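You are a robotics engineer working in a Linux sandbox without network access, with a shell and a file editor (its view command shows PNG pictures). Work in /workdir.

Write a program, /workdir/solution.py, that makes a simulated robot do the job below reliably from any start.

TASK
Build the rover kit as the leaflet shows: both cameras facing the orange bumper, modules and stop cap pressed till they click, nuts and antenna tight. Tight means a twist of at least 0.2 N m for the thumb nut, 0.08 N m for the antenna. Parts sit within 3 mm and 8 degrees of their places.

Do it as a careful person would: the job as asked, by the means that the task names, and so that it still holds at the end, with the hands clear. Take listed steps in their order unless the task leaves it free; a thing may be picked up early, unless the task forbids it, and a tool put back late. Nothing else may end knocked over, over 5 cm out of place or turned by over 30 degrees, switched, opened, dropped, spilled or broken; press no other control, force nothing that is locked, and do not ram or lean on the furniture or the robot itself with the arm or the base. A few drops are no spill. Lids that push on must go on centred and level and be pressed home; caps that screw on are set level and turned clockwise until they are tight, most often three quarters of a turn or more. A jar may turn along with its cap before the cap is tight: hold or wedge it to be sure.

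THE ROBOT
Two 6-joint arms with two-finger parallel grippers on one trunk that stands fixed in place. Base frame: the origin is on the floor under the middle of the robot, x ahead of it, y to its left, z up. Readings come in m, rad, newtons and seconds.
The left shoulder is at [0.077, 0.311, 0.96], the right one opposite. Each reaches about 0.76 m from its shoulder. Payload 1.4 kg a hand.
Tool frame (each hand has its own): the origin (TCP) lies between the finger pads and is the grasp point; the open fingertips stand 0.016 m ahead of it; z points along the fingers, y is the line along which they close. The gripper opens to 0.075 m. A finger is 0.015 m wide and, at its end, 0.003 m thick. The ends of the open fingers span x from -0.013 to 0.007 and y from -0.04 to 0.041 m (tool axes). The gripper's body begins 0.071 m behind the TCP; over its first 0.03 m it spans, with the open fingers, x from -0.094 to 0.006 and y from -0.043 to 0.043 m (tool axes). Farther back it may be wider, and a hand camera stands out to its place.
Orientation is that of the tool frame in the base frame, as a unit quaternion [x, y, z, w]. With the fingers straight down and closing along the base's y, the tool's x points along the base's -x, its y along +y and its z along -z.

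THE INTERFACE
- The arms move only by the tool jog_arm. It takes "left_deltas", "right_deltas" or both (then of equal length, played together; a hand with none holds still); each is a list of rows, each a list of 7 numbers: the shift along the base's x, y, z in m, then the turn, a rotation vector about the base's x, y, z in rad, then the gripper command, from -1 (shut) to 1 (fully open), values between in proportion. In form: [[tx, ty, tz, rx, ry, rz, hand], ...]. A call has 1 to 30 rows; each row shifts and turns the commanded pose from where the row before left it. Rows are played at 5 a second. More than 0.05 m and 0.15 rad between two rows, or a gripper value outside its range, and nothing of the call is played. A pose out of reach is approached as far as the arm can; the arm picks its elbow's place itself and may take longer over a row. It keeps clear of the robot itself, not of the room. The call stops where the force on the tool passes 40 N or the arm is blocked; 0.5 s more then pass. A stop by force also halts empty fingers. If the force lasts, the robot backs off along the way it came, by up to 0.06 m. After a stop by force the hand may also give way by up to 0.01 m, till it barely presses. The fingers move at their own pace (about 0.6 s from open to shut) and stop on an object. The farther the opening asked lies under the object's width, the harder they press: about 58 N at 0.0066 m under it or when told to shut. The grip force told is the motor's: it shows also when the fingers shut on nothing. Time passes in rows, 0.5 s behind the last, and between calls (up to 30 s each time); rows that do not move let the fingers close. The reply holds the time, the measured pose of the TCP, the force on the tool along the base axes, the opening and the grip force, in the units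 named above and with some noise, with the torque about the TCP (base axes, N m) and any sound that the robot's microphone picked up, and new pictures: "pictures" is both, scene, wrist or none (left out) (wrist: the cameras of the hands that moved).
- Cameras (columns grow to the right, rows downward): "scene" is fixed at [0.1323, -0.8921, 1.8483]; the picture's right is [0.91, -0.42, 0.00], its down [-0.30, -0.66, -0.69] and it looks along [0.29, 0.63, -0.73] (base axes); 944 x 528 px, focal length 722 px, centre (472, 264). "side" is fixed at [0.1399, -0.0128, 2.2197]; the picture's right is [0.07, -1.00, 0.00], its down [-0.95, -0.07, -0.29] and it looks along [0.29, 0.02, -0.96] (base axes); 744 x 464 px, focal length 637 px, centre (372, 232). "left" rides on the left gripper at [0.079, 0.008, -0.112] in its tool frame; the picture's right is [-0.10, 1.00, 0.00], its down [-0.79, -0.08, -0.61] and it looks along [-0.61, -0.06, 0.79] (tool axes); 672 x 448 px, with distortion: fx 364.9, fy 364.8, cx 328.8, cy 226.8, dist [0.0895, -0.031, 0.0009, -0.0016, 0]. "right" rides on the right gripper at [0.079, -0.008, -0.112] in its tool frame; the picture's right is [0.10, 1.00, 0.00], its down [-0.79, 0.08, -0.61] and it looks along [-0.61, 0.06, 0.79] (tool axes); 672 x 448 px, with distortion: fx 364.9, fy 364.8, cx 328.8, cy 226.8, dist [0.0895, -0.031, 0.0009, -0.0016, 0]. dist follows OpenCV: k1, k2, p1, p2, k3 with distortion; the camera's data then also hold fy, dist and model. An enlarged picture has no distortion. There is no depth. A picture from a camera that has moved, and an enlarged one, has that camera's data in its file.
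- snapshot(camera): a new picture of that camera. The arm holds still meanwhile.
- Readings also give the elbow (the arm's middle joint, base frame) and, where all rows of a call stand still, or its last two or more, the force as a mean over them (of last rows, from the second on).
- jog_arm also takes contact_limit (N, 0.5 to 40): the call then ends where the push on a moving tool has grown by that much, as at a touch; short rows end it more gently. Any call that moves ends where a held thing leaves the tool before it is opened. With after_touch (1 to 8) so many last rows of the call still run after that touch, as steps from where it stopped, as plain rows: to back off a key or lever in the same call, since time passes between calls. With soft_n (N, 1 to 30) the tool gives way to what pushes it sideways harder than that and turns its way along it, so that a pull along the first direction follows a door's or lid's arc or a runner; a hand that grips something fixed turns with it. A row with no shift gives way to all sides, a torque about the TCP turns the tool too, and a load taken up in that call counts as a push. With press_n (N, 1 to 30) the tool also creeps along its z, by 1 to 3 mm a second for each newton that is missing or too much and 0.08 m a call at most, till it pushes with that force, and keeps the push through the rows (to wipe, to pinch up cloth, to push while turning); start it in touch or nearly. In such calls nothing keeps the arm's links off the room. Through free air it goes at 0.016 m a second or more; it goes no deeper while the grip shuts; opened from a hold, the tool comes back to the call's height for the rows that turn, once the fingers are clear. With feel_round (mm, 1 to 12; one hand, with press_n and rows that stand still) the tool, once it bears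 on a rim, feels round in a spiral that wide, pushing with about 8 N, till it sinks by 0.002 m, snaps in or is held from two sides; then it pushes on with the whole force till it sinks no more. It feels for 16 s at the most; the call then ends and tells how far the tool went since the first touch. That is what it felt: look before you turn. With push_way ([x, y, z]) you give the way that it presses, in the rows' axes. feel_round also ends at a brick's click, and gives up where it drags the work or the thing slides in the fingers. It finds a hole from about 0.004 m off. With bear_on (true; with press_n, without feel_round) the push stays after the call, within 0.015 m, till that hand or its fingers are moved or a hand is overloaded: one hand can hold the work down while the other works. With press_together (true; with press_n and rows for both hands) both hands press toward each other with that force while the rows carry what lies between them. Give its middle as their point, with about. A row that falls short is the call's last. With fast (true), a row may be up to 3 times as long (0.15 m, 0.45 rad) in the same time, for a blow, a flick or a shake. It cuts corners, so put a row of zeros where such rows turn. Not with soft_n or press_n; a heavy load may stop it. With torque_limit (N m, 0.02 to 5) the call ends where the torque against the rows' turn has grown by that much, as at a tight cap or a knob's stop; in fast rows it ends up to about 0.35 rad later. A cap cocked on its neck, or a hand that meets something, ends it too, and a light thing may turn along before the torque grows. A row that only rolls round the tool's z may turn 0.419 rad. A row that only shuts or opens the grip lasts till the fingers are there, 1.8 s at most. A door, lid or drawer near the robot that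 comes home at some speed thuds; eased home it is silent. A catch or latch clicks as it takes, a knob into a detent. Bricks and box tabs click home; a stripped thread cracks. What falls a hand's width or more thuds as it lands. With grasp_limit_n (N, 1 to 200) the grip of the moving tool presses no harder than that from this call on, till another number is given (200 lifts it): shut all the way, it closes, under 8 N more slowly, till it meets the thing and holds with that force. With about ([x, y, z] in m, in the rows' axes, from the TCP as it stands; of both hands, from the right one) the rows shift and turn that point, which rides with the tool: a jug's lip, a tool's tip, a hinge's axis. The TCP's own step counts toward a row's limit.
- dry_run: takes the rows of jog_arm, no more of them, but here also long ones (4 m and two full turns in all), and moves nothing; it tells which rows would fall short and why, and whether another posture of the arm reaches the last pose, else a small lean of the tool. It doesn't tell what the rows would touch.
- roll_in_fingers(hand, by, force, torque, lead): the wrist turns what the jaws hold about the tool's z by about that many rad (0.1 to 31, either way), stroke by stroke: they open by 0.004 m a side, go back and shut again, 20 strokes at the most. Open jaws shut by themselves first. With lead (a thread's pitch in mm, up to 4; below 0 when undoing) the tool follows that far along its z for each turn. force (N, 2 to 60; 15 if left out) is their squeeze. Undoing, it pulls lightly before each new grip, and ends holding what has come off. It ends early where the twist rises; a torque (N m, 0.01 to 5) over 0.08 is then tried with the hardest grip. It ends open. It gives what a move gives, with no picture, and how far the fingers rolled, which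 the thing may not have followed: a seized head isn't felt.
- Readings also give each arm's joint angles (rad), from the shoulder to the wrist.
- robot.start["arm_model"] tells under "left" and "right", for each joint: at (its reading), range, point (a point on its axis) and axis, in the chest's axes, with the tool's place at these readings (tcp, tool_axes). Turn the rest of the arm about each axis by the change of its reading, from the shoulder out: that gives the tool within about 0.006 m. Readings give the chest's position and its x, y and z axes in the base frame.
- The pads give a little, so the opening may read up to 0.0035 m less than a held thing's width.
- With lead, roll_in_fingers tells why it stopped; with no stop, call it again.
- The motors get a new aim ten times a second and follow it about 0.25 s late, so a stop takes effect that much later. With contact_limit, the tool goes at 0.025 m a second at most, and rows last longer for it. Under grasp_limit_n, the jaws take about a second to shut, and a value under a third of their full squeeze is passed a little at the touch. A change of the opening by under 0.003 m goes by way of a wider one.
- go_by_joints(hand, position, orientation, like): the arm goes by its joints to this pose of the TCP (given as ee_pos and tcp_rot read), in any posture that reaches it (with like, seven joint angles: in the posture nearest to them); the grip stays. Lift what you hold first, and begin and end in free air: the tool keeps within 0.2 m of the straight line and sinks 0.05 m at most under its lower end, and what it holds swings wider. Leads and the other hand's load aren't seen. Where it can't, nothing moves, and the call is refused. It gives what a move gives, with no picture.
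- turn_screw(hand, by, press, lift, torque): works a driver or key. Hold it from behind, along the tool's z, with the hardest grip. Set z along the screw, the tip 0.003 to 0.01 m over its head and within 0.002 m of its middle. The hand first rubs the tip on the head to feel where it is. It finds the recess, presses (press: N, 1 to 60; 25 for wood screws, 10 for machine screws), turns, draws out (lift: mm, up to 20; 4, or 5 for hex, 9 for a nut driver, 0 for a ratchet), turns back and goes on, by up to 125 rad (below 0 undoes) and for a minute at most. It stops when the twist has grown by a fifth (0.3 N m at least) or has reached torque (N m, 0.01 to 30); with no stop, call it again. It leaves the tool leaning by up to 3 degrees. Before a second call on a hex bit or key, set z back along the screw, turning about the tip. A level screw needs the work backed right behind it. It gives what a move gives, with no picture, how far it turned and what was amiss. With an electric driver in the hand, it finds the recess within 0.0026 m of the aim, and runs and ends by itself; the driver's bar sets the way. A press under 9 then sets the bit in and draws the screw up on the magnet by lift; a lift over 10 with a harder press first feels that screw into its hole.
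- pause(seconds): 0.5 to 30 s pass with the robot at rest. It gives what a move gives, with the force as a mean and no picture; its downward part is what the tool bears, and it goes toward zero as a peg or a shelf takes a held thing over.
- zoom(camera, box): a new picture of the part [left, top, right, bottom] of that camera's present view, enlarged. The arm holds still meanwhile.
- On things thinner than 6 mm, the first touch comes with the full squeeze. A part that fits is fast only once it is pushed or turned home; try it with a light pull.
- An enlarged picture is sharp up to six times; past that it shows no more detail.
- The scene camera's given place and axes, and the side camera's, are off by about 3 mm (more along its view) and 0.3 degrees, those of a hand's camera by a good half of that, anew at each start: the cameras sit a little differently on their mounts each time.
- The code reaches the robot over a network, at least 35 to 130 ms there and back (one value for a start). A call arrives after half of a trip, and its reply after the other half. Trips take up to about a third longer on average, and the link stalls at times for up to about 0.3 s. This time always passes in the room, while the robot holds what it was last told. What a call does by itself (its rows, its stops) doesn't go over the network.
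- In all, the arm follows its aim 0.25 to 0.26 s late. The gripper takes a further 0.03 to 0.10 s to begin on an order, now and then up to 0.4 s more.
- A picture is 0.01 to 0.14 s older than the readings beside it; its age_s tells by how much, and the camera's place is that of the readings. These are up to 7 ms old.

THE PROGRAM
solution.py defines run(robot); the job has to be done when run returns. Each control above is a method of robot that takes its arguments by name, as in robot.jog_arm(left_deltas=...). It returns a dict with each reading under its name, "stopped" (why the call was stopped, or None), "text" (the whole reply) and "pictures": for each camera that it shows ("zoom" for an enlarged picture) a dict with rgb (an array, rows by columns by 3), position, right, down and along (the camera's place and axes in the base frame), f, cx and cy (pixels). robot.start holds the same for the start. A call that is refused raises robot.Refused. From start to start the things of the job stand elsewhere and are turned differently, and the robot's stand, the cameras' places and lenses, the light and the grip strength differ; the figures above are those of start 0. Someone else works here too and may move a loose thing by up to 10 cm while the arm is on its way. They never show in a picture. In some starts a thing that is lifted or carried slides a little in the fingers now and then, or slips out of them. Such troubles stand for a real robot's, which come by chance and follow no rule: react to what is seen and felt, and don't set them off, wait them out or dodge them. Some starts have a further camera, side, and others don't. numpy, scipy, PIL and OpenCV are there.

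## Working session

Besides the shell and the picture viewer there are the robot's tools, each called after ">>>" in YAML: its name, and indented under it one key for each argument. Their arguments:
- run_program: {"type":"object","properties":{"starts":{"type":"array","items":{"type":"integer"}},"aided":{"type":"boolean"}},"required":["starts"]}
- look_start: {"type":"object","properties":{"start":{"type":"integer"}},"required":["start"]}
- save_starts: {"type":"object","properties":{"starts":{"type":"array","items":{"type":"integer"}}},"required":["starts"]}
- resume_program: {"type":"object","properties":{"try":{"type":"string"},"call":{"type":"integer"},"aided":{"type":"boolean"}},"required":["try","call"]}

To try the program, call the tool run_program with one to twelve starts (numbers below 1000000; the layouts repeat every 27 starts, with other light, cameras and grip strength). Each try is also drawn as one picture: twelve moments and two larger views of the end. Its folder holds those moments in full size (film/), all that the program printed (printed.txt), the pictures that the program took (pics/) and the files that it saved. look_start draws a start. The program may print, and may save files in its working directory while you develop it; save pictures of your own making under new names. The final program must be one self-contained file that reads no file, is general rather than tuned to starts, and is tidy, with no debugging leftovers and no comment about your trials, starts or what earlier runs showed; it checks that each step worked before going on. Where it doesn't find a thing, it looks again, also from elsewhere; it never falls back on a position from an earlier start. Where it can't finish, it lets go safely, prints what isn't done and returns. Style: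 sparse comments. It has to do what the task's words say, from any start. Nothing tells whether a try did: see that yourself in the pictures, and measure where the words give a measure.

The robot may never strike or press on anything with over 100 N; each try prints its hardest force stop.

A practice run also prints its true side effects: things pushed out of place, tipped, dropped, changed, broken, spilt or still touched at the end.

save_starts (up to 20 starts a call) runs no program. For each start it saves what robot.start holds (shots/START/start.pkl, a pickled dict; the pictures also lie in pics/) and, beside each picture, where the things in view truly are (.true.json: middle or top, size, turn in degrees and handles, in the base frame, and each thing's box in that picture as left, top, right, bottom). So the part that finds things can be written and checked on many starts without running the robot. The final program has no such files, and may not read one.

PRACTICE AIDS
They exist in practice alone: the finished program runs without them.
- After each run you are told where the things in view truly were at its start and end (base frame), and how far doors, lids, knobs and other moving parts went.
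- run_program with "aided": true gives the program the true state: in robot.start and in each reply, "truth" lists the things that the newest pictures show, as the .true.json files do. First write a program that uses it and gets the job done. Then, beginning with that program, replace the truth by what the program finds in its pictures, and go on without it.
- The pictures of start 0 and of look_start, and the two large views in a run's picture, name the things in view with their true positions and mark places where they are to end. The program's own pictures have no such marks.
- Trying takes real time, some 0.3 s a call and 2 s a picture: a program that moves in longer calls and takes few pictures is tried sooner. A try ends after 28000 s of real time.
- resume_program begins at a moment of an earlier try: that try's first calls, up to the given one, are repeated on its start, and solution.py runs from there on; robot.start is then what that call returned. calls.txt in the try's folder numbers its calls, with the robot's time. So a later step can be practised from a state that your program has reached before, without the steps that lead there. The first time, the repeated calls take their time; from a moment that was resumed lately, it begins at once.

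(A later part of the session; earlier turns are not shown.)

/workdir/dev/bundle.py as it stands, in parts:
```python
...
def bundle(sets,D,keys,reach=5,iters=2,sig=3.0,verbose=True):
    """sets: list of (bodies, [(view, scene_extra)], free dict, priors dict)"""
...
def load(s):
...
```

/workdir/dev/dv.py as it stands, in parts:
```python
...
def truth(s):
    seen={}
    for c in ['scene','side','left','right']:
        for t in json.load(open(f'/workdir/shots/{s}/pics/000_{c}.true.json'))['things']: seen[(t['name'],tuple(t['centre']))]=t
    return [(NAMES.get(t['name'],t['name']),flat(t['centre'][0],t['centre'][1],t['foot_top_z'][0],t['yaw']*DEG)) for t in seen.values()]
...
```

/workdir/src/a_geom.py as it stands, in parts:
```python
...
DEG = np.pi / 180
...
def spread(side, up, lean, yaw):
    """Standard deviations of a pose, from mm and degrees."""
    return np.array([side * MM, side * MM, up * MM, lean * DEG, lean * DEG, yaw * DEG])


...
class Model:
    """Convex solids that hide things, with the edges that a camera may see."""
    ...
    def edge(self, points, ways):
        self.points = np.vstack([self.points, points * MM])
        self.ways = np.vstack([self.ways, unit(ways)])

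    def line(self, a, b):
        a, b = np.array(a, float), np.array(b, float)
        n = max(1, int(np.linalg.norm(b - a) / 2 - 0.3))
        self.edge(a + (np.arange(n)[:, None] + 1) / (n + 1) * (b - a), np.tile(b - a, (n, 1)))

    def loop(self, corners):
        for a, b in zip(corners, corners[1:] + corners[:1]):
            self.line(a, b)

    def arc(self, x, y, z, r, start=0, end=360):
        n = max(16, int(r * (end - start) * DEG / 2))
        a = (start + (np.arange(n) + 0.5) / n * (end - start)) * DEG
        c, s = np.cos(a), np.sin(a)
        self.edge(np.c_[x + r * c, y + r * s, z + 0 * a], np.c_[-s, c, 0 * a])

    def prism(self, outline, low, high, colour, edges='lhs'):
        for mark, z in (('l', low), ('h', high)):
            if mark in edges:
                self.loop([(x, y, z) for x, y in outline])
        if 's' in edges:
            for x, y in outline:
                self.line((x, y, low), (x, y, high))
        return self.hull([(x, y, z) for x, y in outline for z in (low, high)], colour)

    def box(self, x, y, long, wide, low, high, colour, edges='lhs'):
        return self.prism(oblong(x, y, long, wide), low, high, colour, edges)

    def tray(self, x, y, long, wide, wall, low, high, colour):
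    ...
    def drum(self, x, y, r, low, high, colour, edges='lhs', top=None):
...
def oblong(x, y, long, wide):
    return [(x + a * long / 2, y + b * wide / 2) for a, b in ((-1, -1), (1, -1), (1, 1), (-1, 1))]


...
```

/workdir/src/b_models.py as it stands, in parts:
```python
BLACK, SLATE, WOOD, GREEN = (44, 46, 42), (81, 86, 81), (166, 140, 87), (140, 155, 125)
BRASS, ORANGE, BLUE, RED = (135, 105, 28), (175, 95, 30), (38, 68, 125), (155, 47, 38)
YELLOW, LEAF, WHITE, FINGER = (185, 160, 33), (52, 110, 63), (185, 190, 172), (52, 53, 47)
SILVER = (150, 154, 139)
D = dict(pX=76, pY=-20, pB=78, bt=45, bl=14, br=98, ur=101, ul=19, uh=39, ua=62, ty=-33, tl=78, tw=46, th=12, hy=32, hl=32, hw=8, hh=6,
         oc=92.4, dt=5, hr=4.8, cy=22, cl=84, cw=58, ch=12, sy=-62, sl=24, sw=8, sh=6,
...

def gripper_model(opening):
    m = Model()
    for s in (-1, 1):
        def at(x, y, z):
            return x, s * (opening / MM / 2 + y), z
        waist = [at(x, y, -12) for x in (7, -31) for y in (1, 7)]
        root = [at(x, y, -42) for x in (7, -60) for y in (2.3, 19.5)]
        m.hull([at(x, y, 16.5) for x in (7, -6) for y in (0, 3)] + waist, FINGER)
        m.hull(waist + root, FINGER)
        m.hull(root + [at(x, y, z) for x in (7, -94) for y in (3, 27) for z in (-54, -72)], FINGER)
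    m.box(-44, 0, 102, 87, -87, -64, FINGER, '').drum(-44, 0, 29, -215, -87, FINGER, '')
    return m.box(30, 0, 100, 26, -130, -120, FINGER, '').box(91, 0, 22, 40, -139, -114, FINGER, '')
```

View /tmp/m1.png

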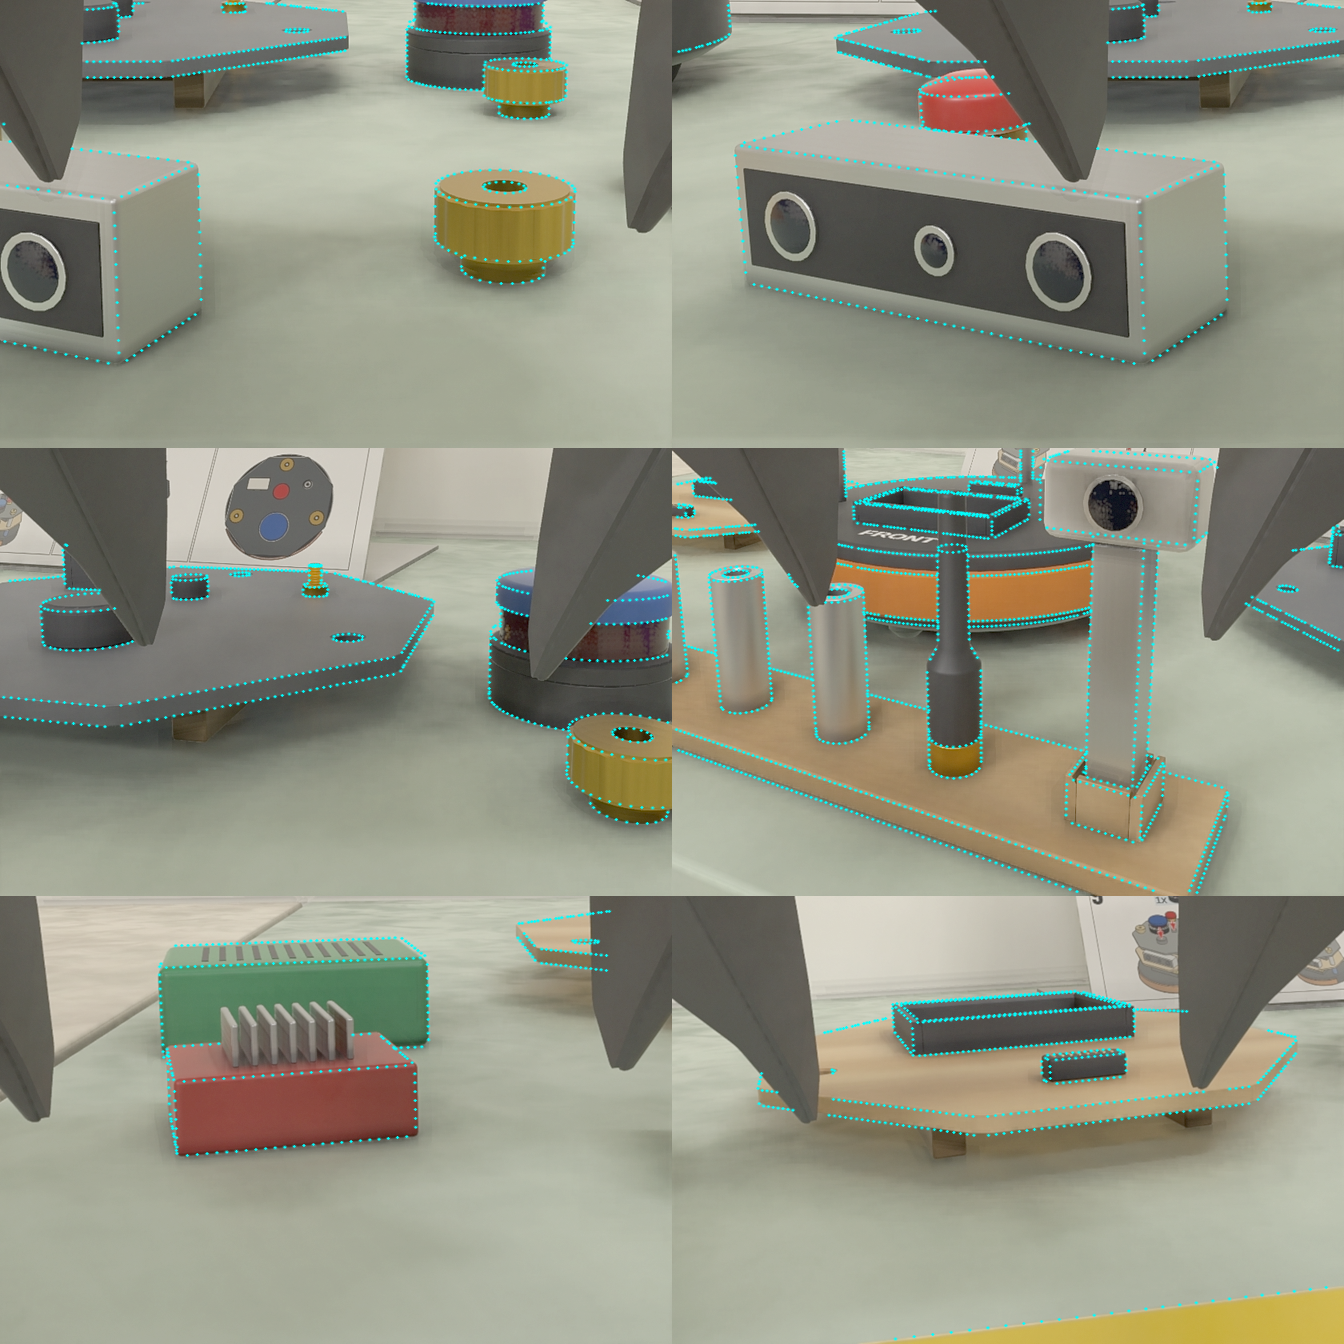

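View /tmp/m2.png

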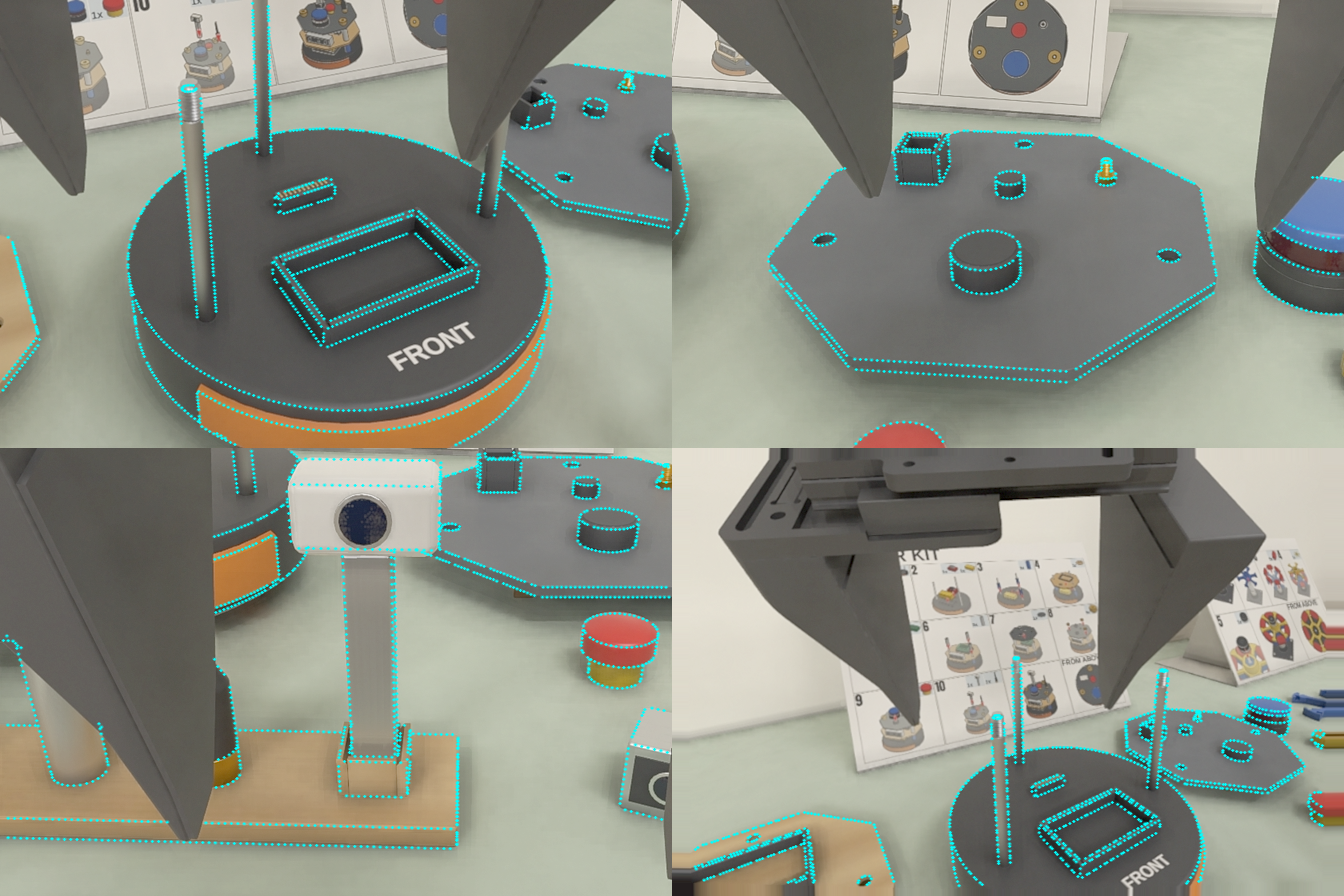

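```bash
cd /workdir; python3 - <<'E'
import re
s=open('src/a_geom.py').read()
s=s.replace('''    def prism(self''','''    def lens(self, x, y, z, r):
        a = np.linspace(0, 2 * np.pi, max(16, int(np.pi * r)), endpoint=False)
        self.edge(np.c_[x + r * np.cos(a), y + 0 * a, z + r * np.sin(a)], np.c_[-np.sin(a), 0 * a, np.cos(a)])

    def prism(self''')
open('src/a_geom.py','w').write(s)
s=open('src/b_models.py').read()
a=s.index('D = dict'); b=s.index('def gripper_model')
s=s[:a]+'''D = dict(pX=74, pY=-22, pB=78, pr=4, bt=48, bl=16, br=97.7, ur=100.5, ul=20, uh=40, ua=62, ty=-35, tl=77, tw=45.5, th=10, hy=30, hl=31.5, hw=7.5, hh=7,
         oc=92.4, dt=4.8, hr=4.6, cy=20, cl=84, cw=58, ch=12, sy=-64, sl=23.5, sw=7.6, sh=7, wall=3,
         ly=-40, lr=13.8, lh=11, ey=26, er=6.9, eh=7.3, mx=-46, my=40, mw=21.6, mh=18, ax=46, ay=40, ar=4.8, ah=3.7, ar2=2.3, ah2=11.3,
         si=4.4, sr=9, dh=15.2, nh=6, nr=7.8, ni=3.9, nR=13, Lr=26.7, Lh=20, Lr2=23.9, Lh2=30, Lr3=25.2, Lh3=36, Cr=10.7, Ch=11.7, CR=14.6, CH=20.5,
         Mw=13.4, Mh=82, Ml=40, Md=22, MH=102, Mr=7.5, Mz=92, My=-14, Ar=8.1, Ah=10.6, Ah2=33.5, Ah3=40, Ar2=4.7, Ar3=4.3, AH=82, rl=375, rw=51.6, rm=162, rW=21.4, rH=21.5,
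         in1=0.0, in2=0.0, in3=0.0, in4=0.0, Pl=80, Ph=18, Px=30, Pr=7, Pr2=4.5, Py=-13.5, bx=45, bw=10, bL=120)


def kit(D=D):
    g = type('g', (), D)
    posts = ((-g.pX, g.pY), (g.pX, g.pY), (0, g.pB))
    base = Model().drum(0, 0, g.br, g.bl, g.bt, BLACK).tray(0, g.ty, g.tl, g.tw, g.wall, g.bt, g.bt + g.th, BLACK)
    base.box(0, g.hy, g.hl, g.hw, g.bt, g.bt + g.hh, BLACK)
    ends = np.linspace(-90 - g.ua, -90 + g.ua, 13)
    for z in (g.ul, g.uh):
        base.arc(0, 0, z, g.ur, ends[0], ends[-1])
    rim = [(g.ur * np.cos(a), g.ur * np.sin(a)) for a in ends * DEG]
    base.prism(rim, g.ul, g.uh, ORANGE, '')
    for x, y in rim[::12]:
        base.line((x, y, g.ul), (x, y, g.uh))
    for x, y in posts:
        base.drum(x, y, g.pr, g.bt, 144, None, 's').drum(x, y, 3.8, 144, 157.5, None, 's').drum(x, y, 3.8, 157.5, 160, None, 'h', 2.5)
    c = g.oc / np.cos(np.pi / 8)
    octagon = [(c * np.cos(a), c * np.sin(a)) for a in (np.arange(8) + 0.5) * np.pi / 4]
    decks = []
    for colour in (WOOD, SLATE):
        decks.append(Model().prism(octagon, 0, g.dt, colour, 'lh'))
        for x, y in posts:
            decks[-1].arc(x, y, g.dt, g.hr)
        for s in (-1, 1):
            decks[-1].box(s * g.bx, 0, g.bw, g.bL, -16, 0, None, 'ls')
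    ply, top = decks
    ply.tray(0, g.cy, g.cl, g.cw, g.wall, g.dt, g.dt + g.ch, BLACK).box(0, g.sy, g.sl, g.sw, g.dt, g.dt + g.sh, BLACK)
    top.drum(0, g.ly, g.lr, g.dt, g.dt + g.lh, BLACK).drum(0, g.ey, g.er, g.dt, g.dt + g.eh, BLACK)
    top.tray(g.mx, g.my, g.mw, g.mw, 3, g.dt, g.dt + g.mh, BLACK)
    top.drum(g.ax, g.ay, g.ar, g.dt, g.dt + g.ah, BRASS).drum(g.ax, g.ay, g.ar2, g.dt + g.ah, g.dt + g.ah2, BRASS, 'hs')
    short, long = Model().drum(0, 0, g.sr, 0, 36, BLUE), Model().drum(0, 0, g.sr, 0, 50, None)
    short.arc(0, 0, 36, g.si)
    long.arc(0, 0, 50, g.si)
    nut = Model().drum(0, 0, g.nr, 0, g.nh, BRASS, 'ls').drum(0, 0, g.nR, g.nh, 16, BRASS)
    nut.arc(0, 0, 16, g.ni)
    stereo = Model().box(0, 0, 88 - 2 * g.in4, 24 - 2 * g.in4, g.in4, 26 - g.in4, SILVER).box(0, -12, g.Pl, 0.6, 13 - g.Ph / 2, 13 + g.Ph / 2, BLACK, '')
    stereo.loop([(x, -12.3, z) for x, z in oblong(0, 13, g.Pl, g.Ph)])
    for x, r in ((-g.Px, g.Pr), (0, g.Pr2), (g.Px, g.Pr)):
        stereo.lens(x, g.Py, 13, r)
    mast = Model().box(0, 0, g.Mw, g.Mw, 0, g.Mh, None, 'ls').box(0, 0, g.Ml, g.Md, g.Mh, g.MH, WHITE)
    mast.lens(0, g.My, g.Mz, g.Mr)
    return {
        'base': base, 'plywood deck': ply, 'top deck': top, 'short spacer': short, 'long spacer': long, 'nut': nut,
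        'battery': Model().box(0, 0, 70 - 2 * g.in1, 38 - 2 * g.in1, g.in1, 26 - g.in1, YELLOW),
        'computer': Model().box(0, 0, 76 - 2 * g.in2, 50 - 2 * g.in2, g.in2, 26 - g.in2, LEAF),
        'driver': Model().box(0, 0, 50 - 2 * g.in3, 34 - 2 * g.in3, g.in3, g.dh, RED).box(0, 0, 26, 22, g.dh, 25, None, ''),
        'stereo camera': stereo,
        'lidar': Model().drum(0, 0, g.Lr, 0, g.Lh, BLACK).drum(0, 0, g.Lr2, g.Lh, g.Lh2, BLACK, 's').drum(0, 0, g.Lr3, g.Lh2, g.Lh3, BLUE),
        'stop cap': Model().drum(0, 0, g.Cr, 0, g.Ch, YELLOW, 'ls').drum(0, 0, g.CR, g.Ch, g.CH, RED),
        'mast': mast,
        'antenna': Model().drum(0, 0, g.Ar, 0, g.Ah, BRASS).drum(0, 0, g.Ar, g.Ah, g.Ah2, BLACK, 's')
                          .drum(0, 0, g.Ar, g.Ah2, g.Ah3, BLACK, 's', g.Ar2).drum(0, 0, g.Ar2, g.Ah3, g.AH, BLACK, 'hs', g.Ar3),
        'rack': Model().box(0, 0, g.rl, g.rw, 0, 8, WOOD).tray(g.rm, 0, g.rW, g.rW, 3, 8, g.rH, WOOD),
    }


'''+s[b:]
open('src/b_models.py','w').write(s)
E
cd dev; cat > t6.py <<'E'
from bundle import *
t=time.time()
S=[load(s) for s in (0,3,7)]
for s,(st,cams,V,H) in zip((0,3,7),S):
    B,views,free,pri=st
    tr=truth(s)
    # undo the drift of scale
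    A=np.array([b.T[:2,3] for b in B[:len(tr)]]); Z=np.array([T[:2,3] for _,T in tr])
    k=np.sqrt(((Z-Z.mean(0))**2).sum()/((A-A.mean(0))**2).sum()); print(k)
    for f in free:
        f.local[:2,3]=Z.mean(0)+k*(f.local[:2,3]-A.mean(0))
        if not isinstance(f,Body): f.local[2,3]=0.75+k*(f.local[2,3]-0.75)
        pri[f]=f.local.copy()
    for b,(n,T) in zip(B,tr):
        pri[b]=T.copy(); free[b]=spread(0.06,0,0,0 if n in ROUND else 0.3)
D1=bundle([s[0] for s in S],D,list(D),reach=7,iters=3)
print(time.time()-t)
pickle.dump(D1,open('/tmp/D1.pkl','wb'))
for s,(st,cams,V,H) in zip((0,3,7),S):
    for v,_ in st[1]: v.image=v.image.astype(np.float16)
    pickle.dump((st[0],cams,V,H),open(f"/tmp/views{s}.pkl","wb"))
E
timeout 570 python3 t6.py | tail -n 6
```

```text
support 0.7016013300529373
pX=74.02(0.01) pY=-21.99(0.02) pB=77.99(0.03) pr=3.93(0.01) bt=48.45(0.02) bl=16.37(0.04) br=97.46(0.01) ur=100.45(0.02) ul=20.13(0.04) uh=40.52(0.04) ua=62.01(0.03) ty=-34.95(0.02) tl=76.88(0.04) tw=45.36(0.03) th=10.21(0.02) hy=29.96(0.04) hl=31.19(0.11) hw=7.28(0.06) hh=7.99(0.05) oc=92.31(0.01) dt=4.58(0.02) hr=4.59(0.02) cy=20.09(0.02) cl=83.96(0.04) cw=57.94(0.03) ch=12.02(0.02) sy=-63.73(0.04) sl=23.38(0.09) sw=7.58(0.07) sh=6.93(0.06) wall=2.86(0.02) ly=-39.86(0.04) lr=13.76(0.02) lh=11.01(0.04) ey=26.17(0.06) er=6.86(0.03) eh=7.30(0.06) mx=-46.02(0.03) my=40.15(0.04) mw=21.51(0.04) mh=17.62(0.04) ax=46.04(0.05) ay=40.29(0.06) ar=4.77(0.04) ah=3.65(0.08) ar2=2.37(0.05) ah2=11.16(0.08) si=4.31(0.02) sr=8.83(0.01) dh=15.50(0.05) nh=5.62(0.05) nr=7.74(0.06) ni=3.92(0.03) nR=12.57(0.02) Lr=26.71(0.03) Lh=20.01(0.05) Lr2=23.83(0.09) Lh2=29.72(0.05) Lr3=25.25(0.03) Lh3=36.11(0.05) Cr=10.64(0.05) Ch=11.77(0.07) CR=14.56(0.02) CH=20.48(0.05) Mw=13.42(0.04) Mh=83.02(0.06) Ml=39.34(0.07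) Md=21.52(0.05) MH=99.74(0.05) Mr=6.47(0.06) Mz=91.43(0.10) My=-11.37(0.06) Ar=8.22(0.03) Ah=10.62(0.10) Ah2=33.83(0.59) Ah3=39.77(0.65) Ar2=4.83(0.06) Ar3=4.01(0.04) AH=83.80(0.14) rl=374.31(0.05) rw=51.63(0.02) rm=161.53(0.04) rW=20.16(0.05) rH=22.54(0.07) in1=1.02(0.01) in2=0.89(0.01) in3=0.31(0.02) in4=0.31(0.01) Pl=82.10(0.12) Ph=18.38(0.07) Px=29.03(0.07) Pr=6.20(0.05) Pr2=3.82(0.11) Py=-12.82(0.04) bx=44.30(0.12) bw=8.14(0.23) bL=117.35(0.27)
support 0.7051176986421107
pX=74.02(0.01) pY=-21.99(0.02) pB=77.99(0.03) pr=3.92(0.01) bt=48.45(0.02) bl=16.41(0.04) br=97.46(0.01) ur=100.45(0.02) ul=20.13(0.04) uh=40.50(0.04) ua=62.01(0.03) ty=-34.95(0.02) tl=76.92(0.04) tw=45.37(0.03) th=10.21(0.02) hy=29.96(0.04) hl=31.18(0.11) hw=7.30(0.06) hh=7.96(0.05) oc=92.31(0.01) dt=4.57(0.02) hr=4.59(0.02) cy=20.10(0.02) cl=83.96(0.04) cw=57.95(0.03) ch=12.02(0.02) sy=-63.72(0.04) sl=23.38(0.09) sw=7.58(0.07) sh=6.91(0.06) wall=2.86(0.02) ly=-39.87(0.04) lr=13.76(0.02) lh=11.02(0.04) ey=26.18(0.06) er=6.86(0.03) eh=7.31(0.06) mx=-46.01(0.03) my=40.15(0.04) mw=21.51(0.04) mh=17.66(0.04) ax=46.04(0.05) ay=40.26(0.06) ar=4.78(0.04) ah=3.70(0.08) ar2=2.33(0.05) ah2=11.27(0.08) si=4.31(0.02) sr=8.83(0.01) dh=15.49(0.05) nh=5.63(0.05) nr=7.73(0.06) ni=3.92(0.03) nR=12.57(0.02) Lr=26.70(0.03) Lh=20.01(0.05) Lr2=23.82(0.09) Lh2=29.72(0.05) Lr3=25.25(0.03) Lh3=36.12(0.05) Cr=10.64(0.05) Ch=11.77(0.07) CR=14.56(0.02) CH=20.49(0.05) Mw=13.42(0.04) Mh=83.02(0.06) Ml=39.36(0.07) Md=21.54(0.05) MH=99.70(0.05) Mr=6.47(0.06) Mz=91.38(0.10) My=-11.32(0.06) Ar=8.22(0.03) Ah=10.63(0.10) Ah2=33.82(0.59) Ah3=39.53(0.63) Ar2=4.94(0.05) Ar3=3.73(0.04) AH=87.14(0.08) rl=374.31(0.05) rw=51.64(0.02) rm=161.51(0.04) rW=19.93(0.05) rH=22.57(0.07) in1=1.03(0.01) in2=0.89(0.01) in3=0.31(0.02) in4=0.32(0.01)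 Pl=82.09(0.12) Ph=18.39(0.07) Px=29.18(0.07) Pr=6.07(0.05) Pr2=3.29(0.12) Py=-12.72(0.04) bx=43.98(0.12) bw=6.68(0.23) bL=117.14(0.28)
support 0.7058541229823532
258.076801776886
```

```bash
cd /workdir/dev; python3 - <<'E'
import pickle,numpy as np
np.set_printoptions(precision=4,suppress=True,linewidth=170)
d=pickle.load(open('../shots/0/start.pkl','rb'))
for h in('left','right'):
    for k,v in d['arm_model'][h].items(): print(h,k,v)
print({k:v for k,v in d.items() if k not in('pictures','arm_model','text')})
print({k:v for k,v in d['pictures']['left'].items() if k!='rgb'})
for s in range(17):
    d=pickle.load(open(f'../shots/{s}/start.pkl','rb')); print(s,d['chest position'],d['arm_model']['left']['point'][0],d['left_ee_pos'],d['right_ee_pos'])
L=pickle.load(open('../runs/005_start0/log.pkl','rb'))
for n,tag,k,r in L[:8]:
    if n=='jog_arm': print(r['text']); print({k:v for k,v in r.items() if k not in('pictures','text')})
E
python3 kin0.py | head -40
```

```text
left at [-0.57299, 0.08343, 0.0, 1.73835, 1.31772, 1.58965, -0.5716]
left range [[-2.58309, 3.01942], [-1.53589, 2.05949], [0.0, 0.0], [0.03491, 3.05433], [-1.53589, 1.53589], [0.03491, 3.10669], [-2.05949, 2.05949]]
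left point [[0.06, 0.3, -0.0409], [0.0768, 0.3108, 0.0], [0.0768, 0.3108, 0.0], [0.0953, 0.3227, 0.2631], [0.3072, 0.4595, 0.2604], [0.3406, 0.481, 0.1865], [0.3071, 0.4602, 0.1511]]
left axis [[0.0, 0.0, -1.0], [-0.5421, 0.8403, 0.0], [0.0, 0.0, 0.0], [-0.5421, 0.8403, 0.0], [-0.5421, 0.8403, 0.0], [0.8403, 0.5421, 0.0023], [0.0083, -0.017, 0.9998]]
left slides [False, False, False, False, False, False, False]
left tcp [0.262, 0.4623, 0.0205]
left tool_axes [[-1.0, -0.0014, 0.0083], [-0.0013, 0.9999, 0.017], [-0.0083, 0.017, -0.9998]]
right at [-0.58608, 0.08046, 0.0, 1.74044, 1.32261, 1.57935, -0.58486]
right range [[-2.58309, 3.01942], [-1.53589, 2.05949], [0.0, 0.0], [0.03491, 3.05433], [-1.53589, 1.53589], [0.03491, 3.10669], [-2.05949, 2.05949]]
right point [[0.06, -0.3, -0.0409], [0.0767, -0.311, 0.0], [0.0767, -0.311, 0.0], [0.0944, -0.3228, 0.2631], [0.3045, -0.4623, 0.2606], [0.3373, -0.4841, 0.1866], [0.3042, -0.4624, 0.1513]]
right axis [[0.0, 0.0, 1.0], [0.553, 0.8332, 0.0], [0.0, 0.0, 0.0], [0.553, 0.8332, 0.0], [0.553, 0.8332, 0.0], [-0.8332, 0.553, 0.002], [-0.0063, -0.006, -1.0]]
right slides [False, False, False, False, False, False, False]
right tcp [0.2593, -0.4632, 0.0206]
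right tool_axes [[-1.0, 0.0012, 0.0063], [0.0012, 1.0, -0.006], [-0.0063, -0.006, -1.0]]
{'stopped': None, 'time': 0.0, 'left_ee_pos': [0.2616, 0.4623, 0.9808], 'left_tcp_rot': [-0.001, 1.0, 0.009, -0.004], 'left_contact_force': [0.1, -0.6, 0.4], 'left_moment': [0.04, 0.01, 0.03], 'left_grip_width': 0.0751, 'left_finger_force': 0.1, 'left_joint angles': [-0.572, 0.084, 0.0, 1.738, 1.318, 1.59, -0.571], 'left_elbow': [0.0936, 0.3221, 1.2215], 'right_ee_pos': [0.2595, -0.4632, 0.9805], 'right_tcp_rot': [0.001, 1.0, -0.003, -0.003], 'right_contact_force': [-0.1, -0.2, 0.8], 'right_moment': [-0.01, -0.03, 0.02], 'right_grip_width': 0.075, 'right_finger_force': 0.0, 'right_joint angles': [-0.586, 0.08, 0.0, 1.74, 1.323, 1.58, -0.585], 'right_elbow': [0.0928, -0.3225, 1.2254], 'chest position': [-0.0, -0.0, 0.9599], 'chest axes': [[1.0, 0.0, 0.0], [0.0, 1.0, 0.0], [0.0, 0.0, 1.0]]}
{'position': array([0.1843, 0.469 , 1.0943]), 'right': array([0.0966, 0.9952, 0.0162]), 'down': array([ 0.7924, -0.0868,  0.6038]), 'along': array([ 0.6022, -0.0454, -0.797 ]), 'f': 364.9, 'cx': 328.8, 'cy': 226.8, 'fy': 364.8, 'dist': array([ 0.0895, -0.031 ,  0.0009, -0.0016,  0.    ]), 'model': 'radial', 'age_s': 0.023}
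0 [-0.0, -0.0, 0.9599] [0.06, 0.3, -0.0409] [0.2616, 0.4623, 0.9808] [0.2595, -0.4632, 0.9805]
1 [-0.0002, 0.0, 0.96] [0.06, 0.3, -0.0409] [0.2636, 0.463, 0.9806] [0.3141, -0.1131, 0.9817]
2 [-0.0001, 0.0001, 0.96] [0.06, 0.3, -0.0409] [0.2691, 0.4533, 1.003] [0.3108, -0.1261, 1.0037]
3 [0.0001, 0.0002, 0.96] [0.06, 0.3, -0.0409] [0.3007, 0.1427, 1.022] [0.2974, -0.1492, 0.9813]
4 [-0.0001, 0.0, 0.96] [0.06, 0.3, -0.0409] [0.2623, 0.462, 0.9797] [0.259, -0.4647, 0.9801]
5 [-0.0001, -0.0001, 0.96] [0.06, 0.3, -0.0409] [0.2615, 0.4608, 1.0079] [0.3004, -0.146, 0.9826]
6 [0.0001, -0.0001, 0.9602] [0.06, 0.3, -0.0409] [0.3045, 0.1404, 0.9815] [0.3165, -0.1035, 0.9808]
7 [-0.0002, 0.0001, 0.96] [0.06, 0.3, -0.0409] [0.2574, 0.4662, 0.9799] [0.2675, -0.4604, 0.9808]
8 [-0.0002, 0.0001, 0.9599] [0.06, 0.3, -0.0409] [0.2604, 0.4655, 1.0298] [0.2625, -0.4609, 0.9792]
9 [-0.0001, 0.0, 0.9599] [0.06, 0.3, -0.0409] [0.3176, 0.1026, 0.9818] [0.2583, -0.4689, 0.9803]
10 [-0.0001, -0.0001, 0.9601] [0.06, 0.3, -0.0409] [0.2953, 0.1486, 1.0203] [0.2953, -0.1565, 0.9817]
11 [-0.0, 0.0001, 0.96] [0.06, 0.3, -0.0409] [0.2954, 0.1565, 1.0229] [0.2657, -0.4609, 0.9802]
12 [-0.0002, 0.0001, 0.9598] [0.06, 0.3, -0.0409] [0.3099, 0.1216, 0.9821] [0.2604, -0.462, 0.98]
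13 [0.0, -0.0, 0.96] [0.06, 0.3, -0.0409] [0.3071, 0.1347, 0.9819] [0.3109, -0.1212, 1.0026]
14 [-0.0, -0.0001, 0.96] [0.06, 0.3, -0.0409] [0.2604, 0.4648, 0.98] [0.2611, -0.4621, 0.9792]
15 [-0.0, -0.0, 0.9599] [0.06, 0.3, -0.0409] [0.2594, 0.4647, 1.0245] [0.261, -0.4618, 0.9805]
16 [0.0001, 0.0001, 0.96] [0.06, 0.3, -0.0409] [0.3155, 0.1068, 0.9824] [0.2921, -0.1626, 0.9816]
time: 3.6
left_ee_pos: [0.5339, 0.137, 0.9302]
left_tcp_rot: [0.161, 0.941, -0.051, 0.295]
left_contact_force: [-4.7, 2.9, -1.0]
left_moment: [0.04, 0.03, -0.01]
left_grip_width: 0.0751
left_finger_force: 0.0
left_joint angles: [0.33, 0.518, 0.0, 1.44, 0.578, 1.566, -0.007]
left_elbow: [0.2025, 0.2502, 1.19]
right_ee_pos: [0.2595, -0.4631, 0.9805]
right_tcp_rot: [0.001, 1.0, -0.003, -0.003]
right_contact_force: [-0.1, -0.2, -0.4]
right_moment: [-0.01, 0.01, -0.01]
right_grip_width: 0.075
right_finger_force: 0.0
right_joint angles: [-0.586, 0.08, 0.0, 1.74, 1.323, 1.58, -0.585]
right_elbow: [0.0928, -0.3225, 1.2254]
left joints allow a turn about the tool's z of: [2.094, -2.094]
chest position: [-0.0, -0.0, 0.9599]
chest axes: [[1.0, 0.0, 0.0], [0.0, 1.0, 0.0], [0.0, 0.0, 1.0]]
{'stopped': None, 'time': 3.6, 'left_ee_pos': [0.5339, 0.137, 0.9302], 'left_tcp_rot': [0.161, 0.941, -0.051, 0.295], 'left_contact_force': [-4.7, 2.9, -1.0], 'left_moment': [0.04, 0.03, -0.01], 'left_grip_width': 0.0751, 'left_finger_force': 0.0, 'left_joint angles': [0.33, 0.518, 0.0, 1.44, 0.578, 1.566, -0.007], 'left_elbow': [0.2025, 0.2502, 1.19], 'right_ee_pos': [0.2595, -0.4631, 0.9805], 'right_tcp_rot': [0.001, 1.0, -0.003, -0.003], 'right_contact_force': [-0.1, -0.2, -0.4], 'right_moment': [-0.01, 0.01, -0.01], 'right_grip_width': 0.075, 'right_finger_force': 0.0, 'right_joint angles': [-0.586, 0.08, 0.0, 1.74, 1.323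, 1.58, -0.585], 'right_elbow': [0.0928, -0.3225, 1.2254], "left joints allow a turn about the tool's z of": [2.094, -2.094], 'chest position': [-0.0, -0.0, 0.9599], 'chest axes': [[1.0, 0.0, 0.0], [0.0, 1.0, 0.0], [0.0, 0.0, 1.0]]}
time: 5.2
left_ee_pos: [0.5625, 0.1259, 0.852]
left_tcp_rot: [0.161, 0.941, -0.051, 0.295]
left_contact_force: [-1.0, -0.2, -0.3]
left_mean force: [-2.41, 1.24, 0.17]
left_moment: [-0.02, 0.03, -0.04]
left_grip_width: 0.0751
left_finger_force: 0.1
left_joint angles: [0.332, 0.717, 0.0, 1.436, 0.382, 1.566, -0.005]
left_elbow: [0.2446, 0.24, 1.1565]
right_ee_pos: [0.2595, -0.4631, 0.9805]
right_tcp_rot: [0.001, 1.0, -0.003, -0.003]
right_contact_force: [-0.3, -0.1, 0.4]
right_mean force: [0.08, -0.01, -0.05]
right_moment: [0.04, -0.02, -0.02]
right_grip_width: 0.075
right_finger_force: 0.0
right_joint angles: [-0.586, 0.08, 0.0, 1.74, 1.323, 1.58, -0.585]
right_elbow: [0.0928, -0.3225, 1.2254]
left joints allow a turn about the tool's z of: [2.094, -2.094]
chest position: [-0.0, -0.0, 0.9599]
chest axes: [[1.0, 0.0, 0.0], [0.0, 1.0, 0.0], [0.0, 0.0, 1.0]]
{'stopped': None, 'time': 5.2, 'left_ee_pos': [0.5625, 0.1259, 0.852], 'left_tcp_rot': [0.161, 0.941, -0.051, 0.295], 'left_contact_force': [-1.0, -0.2, -0.3], 'left_mean force': [-2.41, 1.24, 0.17], 'left_moment': [-0.02, 0.03, -0.04], 'left_grip_width': 0.0751, 'left_finger_force': 0.1, 'left_joint angles': [0.332, 0.717, 0.0, 1.436, 0.382, 1.566, -0.005], 'left_elbow': [0.2446, 0.24, 1.1565], 'right_ee_pos': [0.2595, -0.4631, 0.9805], 'right_tcp_rot': [0.001, 1.0, -0.003, -0.003], 'right_contact_force': [-0.3, -0.1, 0.4], 'right_mean force': [0.08, -0.01, -0.05], 'right_moment': [0.04, -0.02, -0.02], 'right_grip_width': 0.075, 'right_finger_force': 0.0, 'right_joint angles': [-0.586, 0.08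, 0.0, 1.74, 1.323, 1.58, -0.585], 'right_elbow': [0.0928, -0.3225, 1.2254], "left joints allow a turn about the tool's z of": [2.094, -2.094], 'chest position': [-0.0, -0.0, 0.9599], 'chest axes': [[1.0, 0.0, 0.0], [0.0, 1.0, 0.0], [0.0, 0.0, 1.0]]}
time: 8.4
left_ee_pos: [0.6158, 0.1089, 0.8525]
left_tcp_rot: [0.16, 0.939, -0.052, 0.3]
left_contact_force: [-3.2, 0.6, -0.3]
left_mean force: [-7.36, 3.03, -0.66]
left_moment: [-0.01, -0.02, 0.02]
left_grip_width: 0.0751
left_finger_force: 0.1
left_joint angles: [0.33, 0.955, 0.0, 1.012, 0.559, 1.564, -0.007]
left_elbow: [0.2823, 0.2221, 1.1108]
right_ee_pos: [0.2595, -0.4631, 0.9805]
right_tcp_rot: [0.001, 1.0, -0.003, -0.003]
right_contact_force: [0.6, -0.4, 0.4]
right_mean force: [-0.26, -0.4, -0.27]
right_moment: [-0.01, 0.05, 0.0]
right_grip_width: 0.075
right_finger_force: 0.1
right_joint angles: [-0.586, 0.08, 0.0, 1.74, 1.323, 1.58, -0.585]
right_elbow: [0.0928, -0.3225, 1.2254]
left joints allow a turn about the tool's z of: [2.094, -2.094]
chest position: [-0.0, -0.0, 0.9599]
chest axes: [[1.0, 0.0, 0.0], [0.0, 1.0, 0.0], [0.0, 0.0, 1.0]]
{'stopped': None, 'time': 8.4, 'left_ee_pos': [0.6158, 0.1089, 0.8525], 'left_tcp_rot': [0.16, 0.939, -0.052, 0.3], 'left_contact_force': [-3.2, 0.6, -0.3], 'left_mean force': [-7.36, 3.03, -0.66], 'left_moment': [-0.01, -0.02, 0.02], 'left_grip_width': 0.0751, 'left_finger_force': 0.1, 'left_joint angles': [0.33, 0.955, 0.0, 1.012, 0.559, 1.564, -0.007], 'left_elbow': [0.2823, 0.2221, 1.1108], 'right_ee_pos': [0.2595, -0.4631, 0.9805], 'right_tcp_rot': [0.001, 1.0, -0.003, -0.003], 'right_contact_force': [0.6, -0.4, 0.4], 'right_mean force': [-0.26, -0.4, -0.27], 'right_moment': [-0.01, 0.05, 0.0], 'right_grip_width': 0.075, 'right_finger_force': 0.1, 'right_joint angles': [-0.586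, 0.08, 0.0, 1.74, 1.323, 1.58, -0.585], 'right_elbow': [0.0928, -0.3225, 1.2254], "left joints allow a turn about the tool's z of": [2.094, -2.094], 'chest position': [-0.0, -0.0, 0.9599], 'chest axes': [[1.0, 0.0, 0.0], [0.0, 1.0, 0.0], [0.0, 0.0, 1.0]]}
time: 10.5
left_ee_pos: [0.6142, 0.1054, 0.8523]
left_tcp_rot: [0.159, 0.94, -0.055, 0.298]
left_contact_force: [-2.1, 0.3, -0.7]
left_mean force: [-2.0, -0.19, -0.11]
left_moment: [0.15, -0.14, 0.13]
left_grip_width: 0.0077
left_finger_force: 58.2
left_joint angles: [0.335, 0.953, 0.0, 1.012, 0.56, 1.562, 0.002]
left_elbow: [0.2824, 0.221, 1.1114]
right_ee_pos: [0.2595, -0.4631, 0.9805]
right_tcp_rot: [0.001, 1.0, -0.003, -0.003]
right_contact_force: [0.5, 0.0, 0.2]
right_mean force: [0.23, 0.19, 0.02]
right_moment: [0.03, -0.01, 0.02]
right_grip_width: 0.075
right_finger_force: 0.1
right_joint angles: [-0.586, 0.08, 0.0, 1.74, 1.323, 1.58, -0.585]
right_elbow: [0.0928, -0.3225, 1.2254]
left joints allow a turn about the tool's z of: [2.094, -2.094]
chest position: [-0.0, -0.0, 0.9599]
chest axes: [[1.0, 0.0, 0.0], [0.0, 1.0, 0.0], [0.0, 0.0, 1.0]]
{'stopped': None, 'time': 10.5, 'left_ee_pos': [0.6142, 0.1054, 0.8523], 'left_tcp_rot': [0.159, 0.94, -0.055, 0.298], 'left_contact_force': [-2.1, 0.3, -0.7], 'left_mean force': [-2.0, -0.19, -0.11], 'left_moment': [0.15, -0.14, 0.13], 'left_grip_width': 0.0077, 'left_finger_force': 58.2, 'left_joint angles': [0.335, 0.953, 0.0, 1.012, 0.56, 1.562, 0.002], 'left_elbow': [0.2824, 0.221, 1.1114], 'right_ee_pos': [0.2595, -0.4631, 0.9805], 'right_tcp_rot': [0.001, 1.0, -0.003, -0.003], 'right_contact_force': [0.5, 0.0, 0.2], 'right_mean force': [0.23, 0.19, 0.02], 'right_moment': [0.03, -0.01, 0.02], 'right_grip_width': 0.075, 'right_finger_force': 0.1, 'right_joint angles':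 [-0.586, 0.08, 0.0, 1.74, 1.323, 1.58, -0.585], 'right_elbow': [0.0928, -0.3225, 1.2254], "left joints allow a turn about the tool's z of": [2.094, -2.094], 'chest position': [-0.0, -0.0, 0.9599], 'chest axes': [[1.0, 0.0, 0.0], [0.0, 1.0, 0.0], [0.0, 0.0, 1.0]]}
left [0.5653 0.2999 1.24  ] 
 [[ 0.0001  0.0001  1.    ]
 [ 0.      1.     -0.0001]
 [-1.      0.      0.0001]] 
 [[0.06   0.3    0.919 ]
 [0.08   0.3    0.9599]
 [0.08   0.2999 1.2239]
 [0.325  0.3    1.2839]
 [0.3989 0.3    1.3235]
 [0.4343 0.3    1.284 ]] 
 [[ 0.      0.     -1.    ]
 [ 0.      1.      0.    ]
 [ 0.      1.     -0.    ]
 [ 0.      1.     -0.    ]
 [-0.0002  0.      1.    ]
 [-1.      0.0001 -0.0001]]
right [ 0.5653 -0.3     1.2398] 
 [[-0.     -0.0002  1.    ]
 [ 0.0001  1.      0.0002]
 [-1.      0.0001 -0.    ]] 
 [[ 0.06   -0.3     0.919 ]
 [ 0.08   -0.2999  0.9599]
 [ 0.0801 -0.3     1.2239]
 [ 0.325  -0.3     1.2839]
 [ 0.3989 -0.3     1.3234]
 [ 0.4343 -0.2999  1.2839]] 
 [[ 0.      0.      1.    ]
 [-0.0001  1.      0.    ]
 [-0.0001  1.      0.    ]
 [-0.0001  1.      0.    ]
 [-0.0001 -0.     -1.    ]
 [ 1.      0.0002 -0.    ]]
0.76 0 [0.49, 0.55, 0.615, 0.675, 0.72, 0.745, 0.75]
0.76 90 [0.53, 0.595, 0.65, 0.7, 0.735, 0.745, 0.0]
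0.76 115 [0.55, 0.61, 0.67, 0.715, 0.74, 0.745, 0.0]
0.8 0 [0.485, 0.545, 0.61, 0.67, 0.72, 0.75, 0.76]
0.8 90 [0.525, 0.59, 0.65, 0.7, 0.74, 0.755, 0.0]
0.8 115 [0.545, 0.61, 0.665, 0.715, 0.745, 0.755, 0.0]
0.88 0 [0.46, 0.525, 0.595, 0.66, 0.715, 0.755, 0.775]
0.88 90 [0.505, 0.57, 0.635, 0.695, 0.74, 0.765, 0.765]
```

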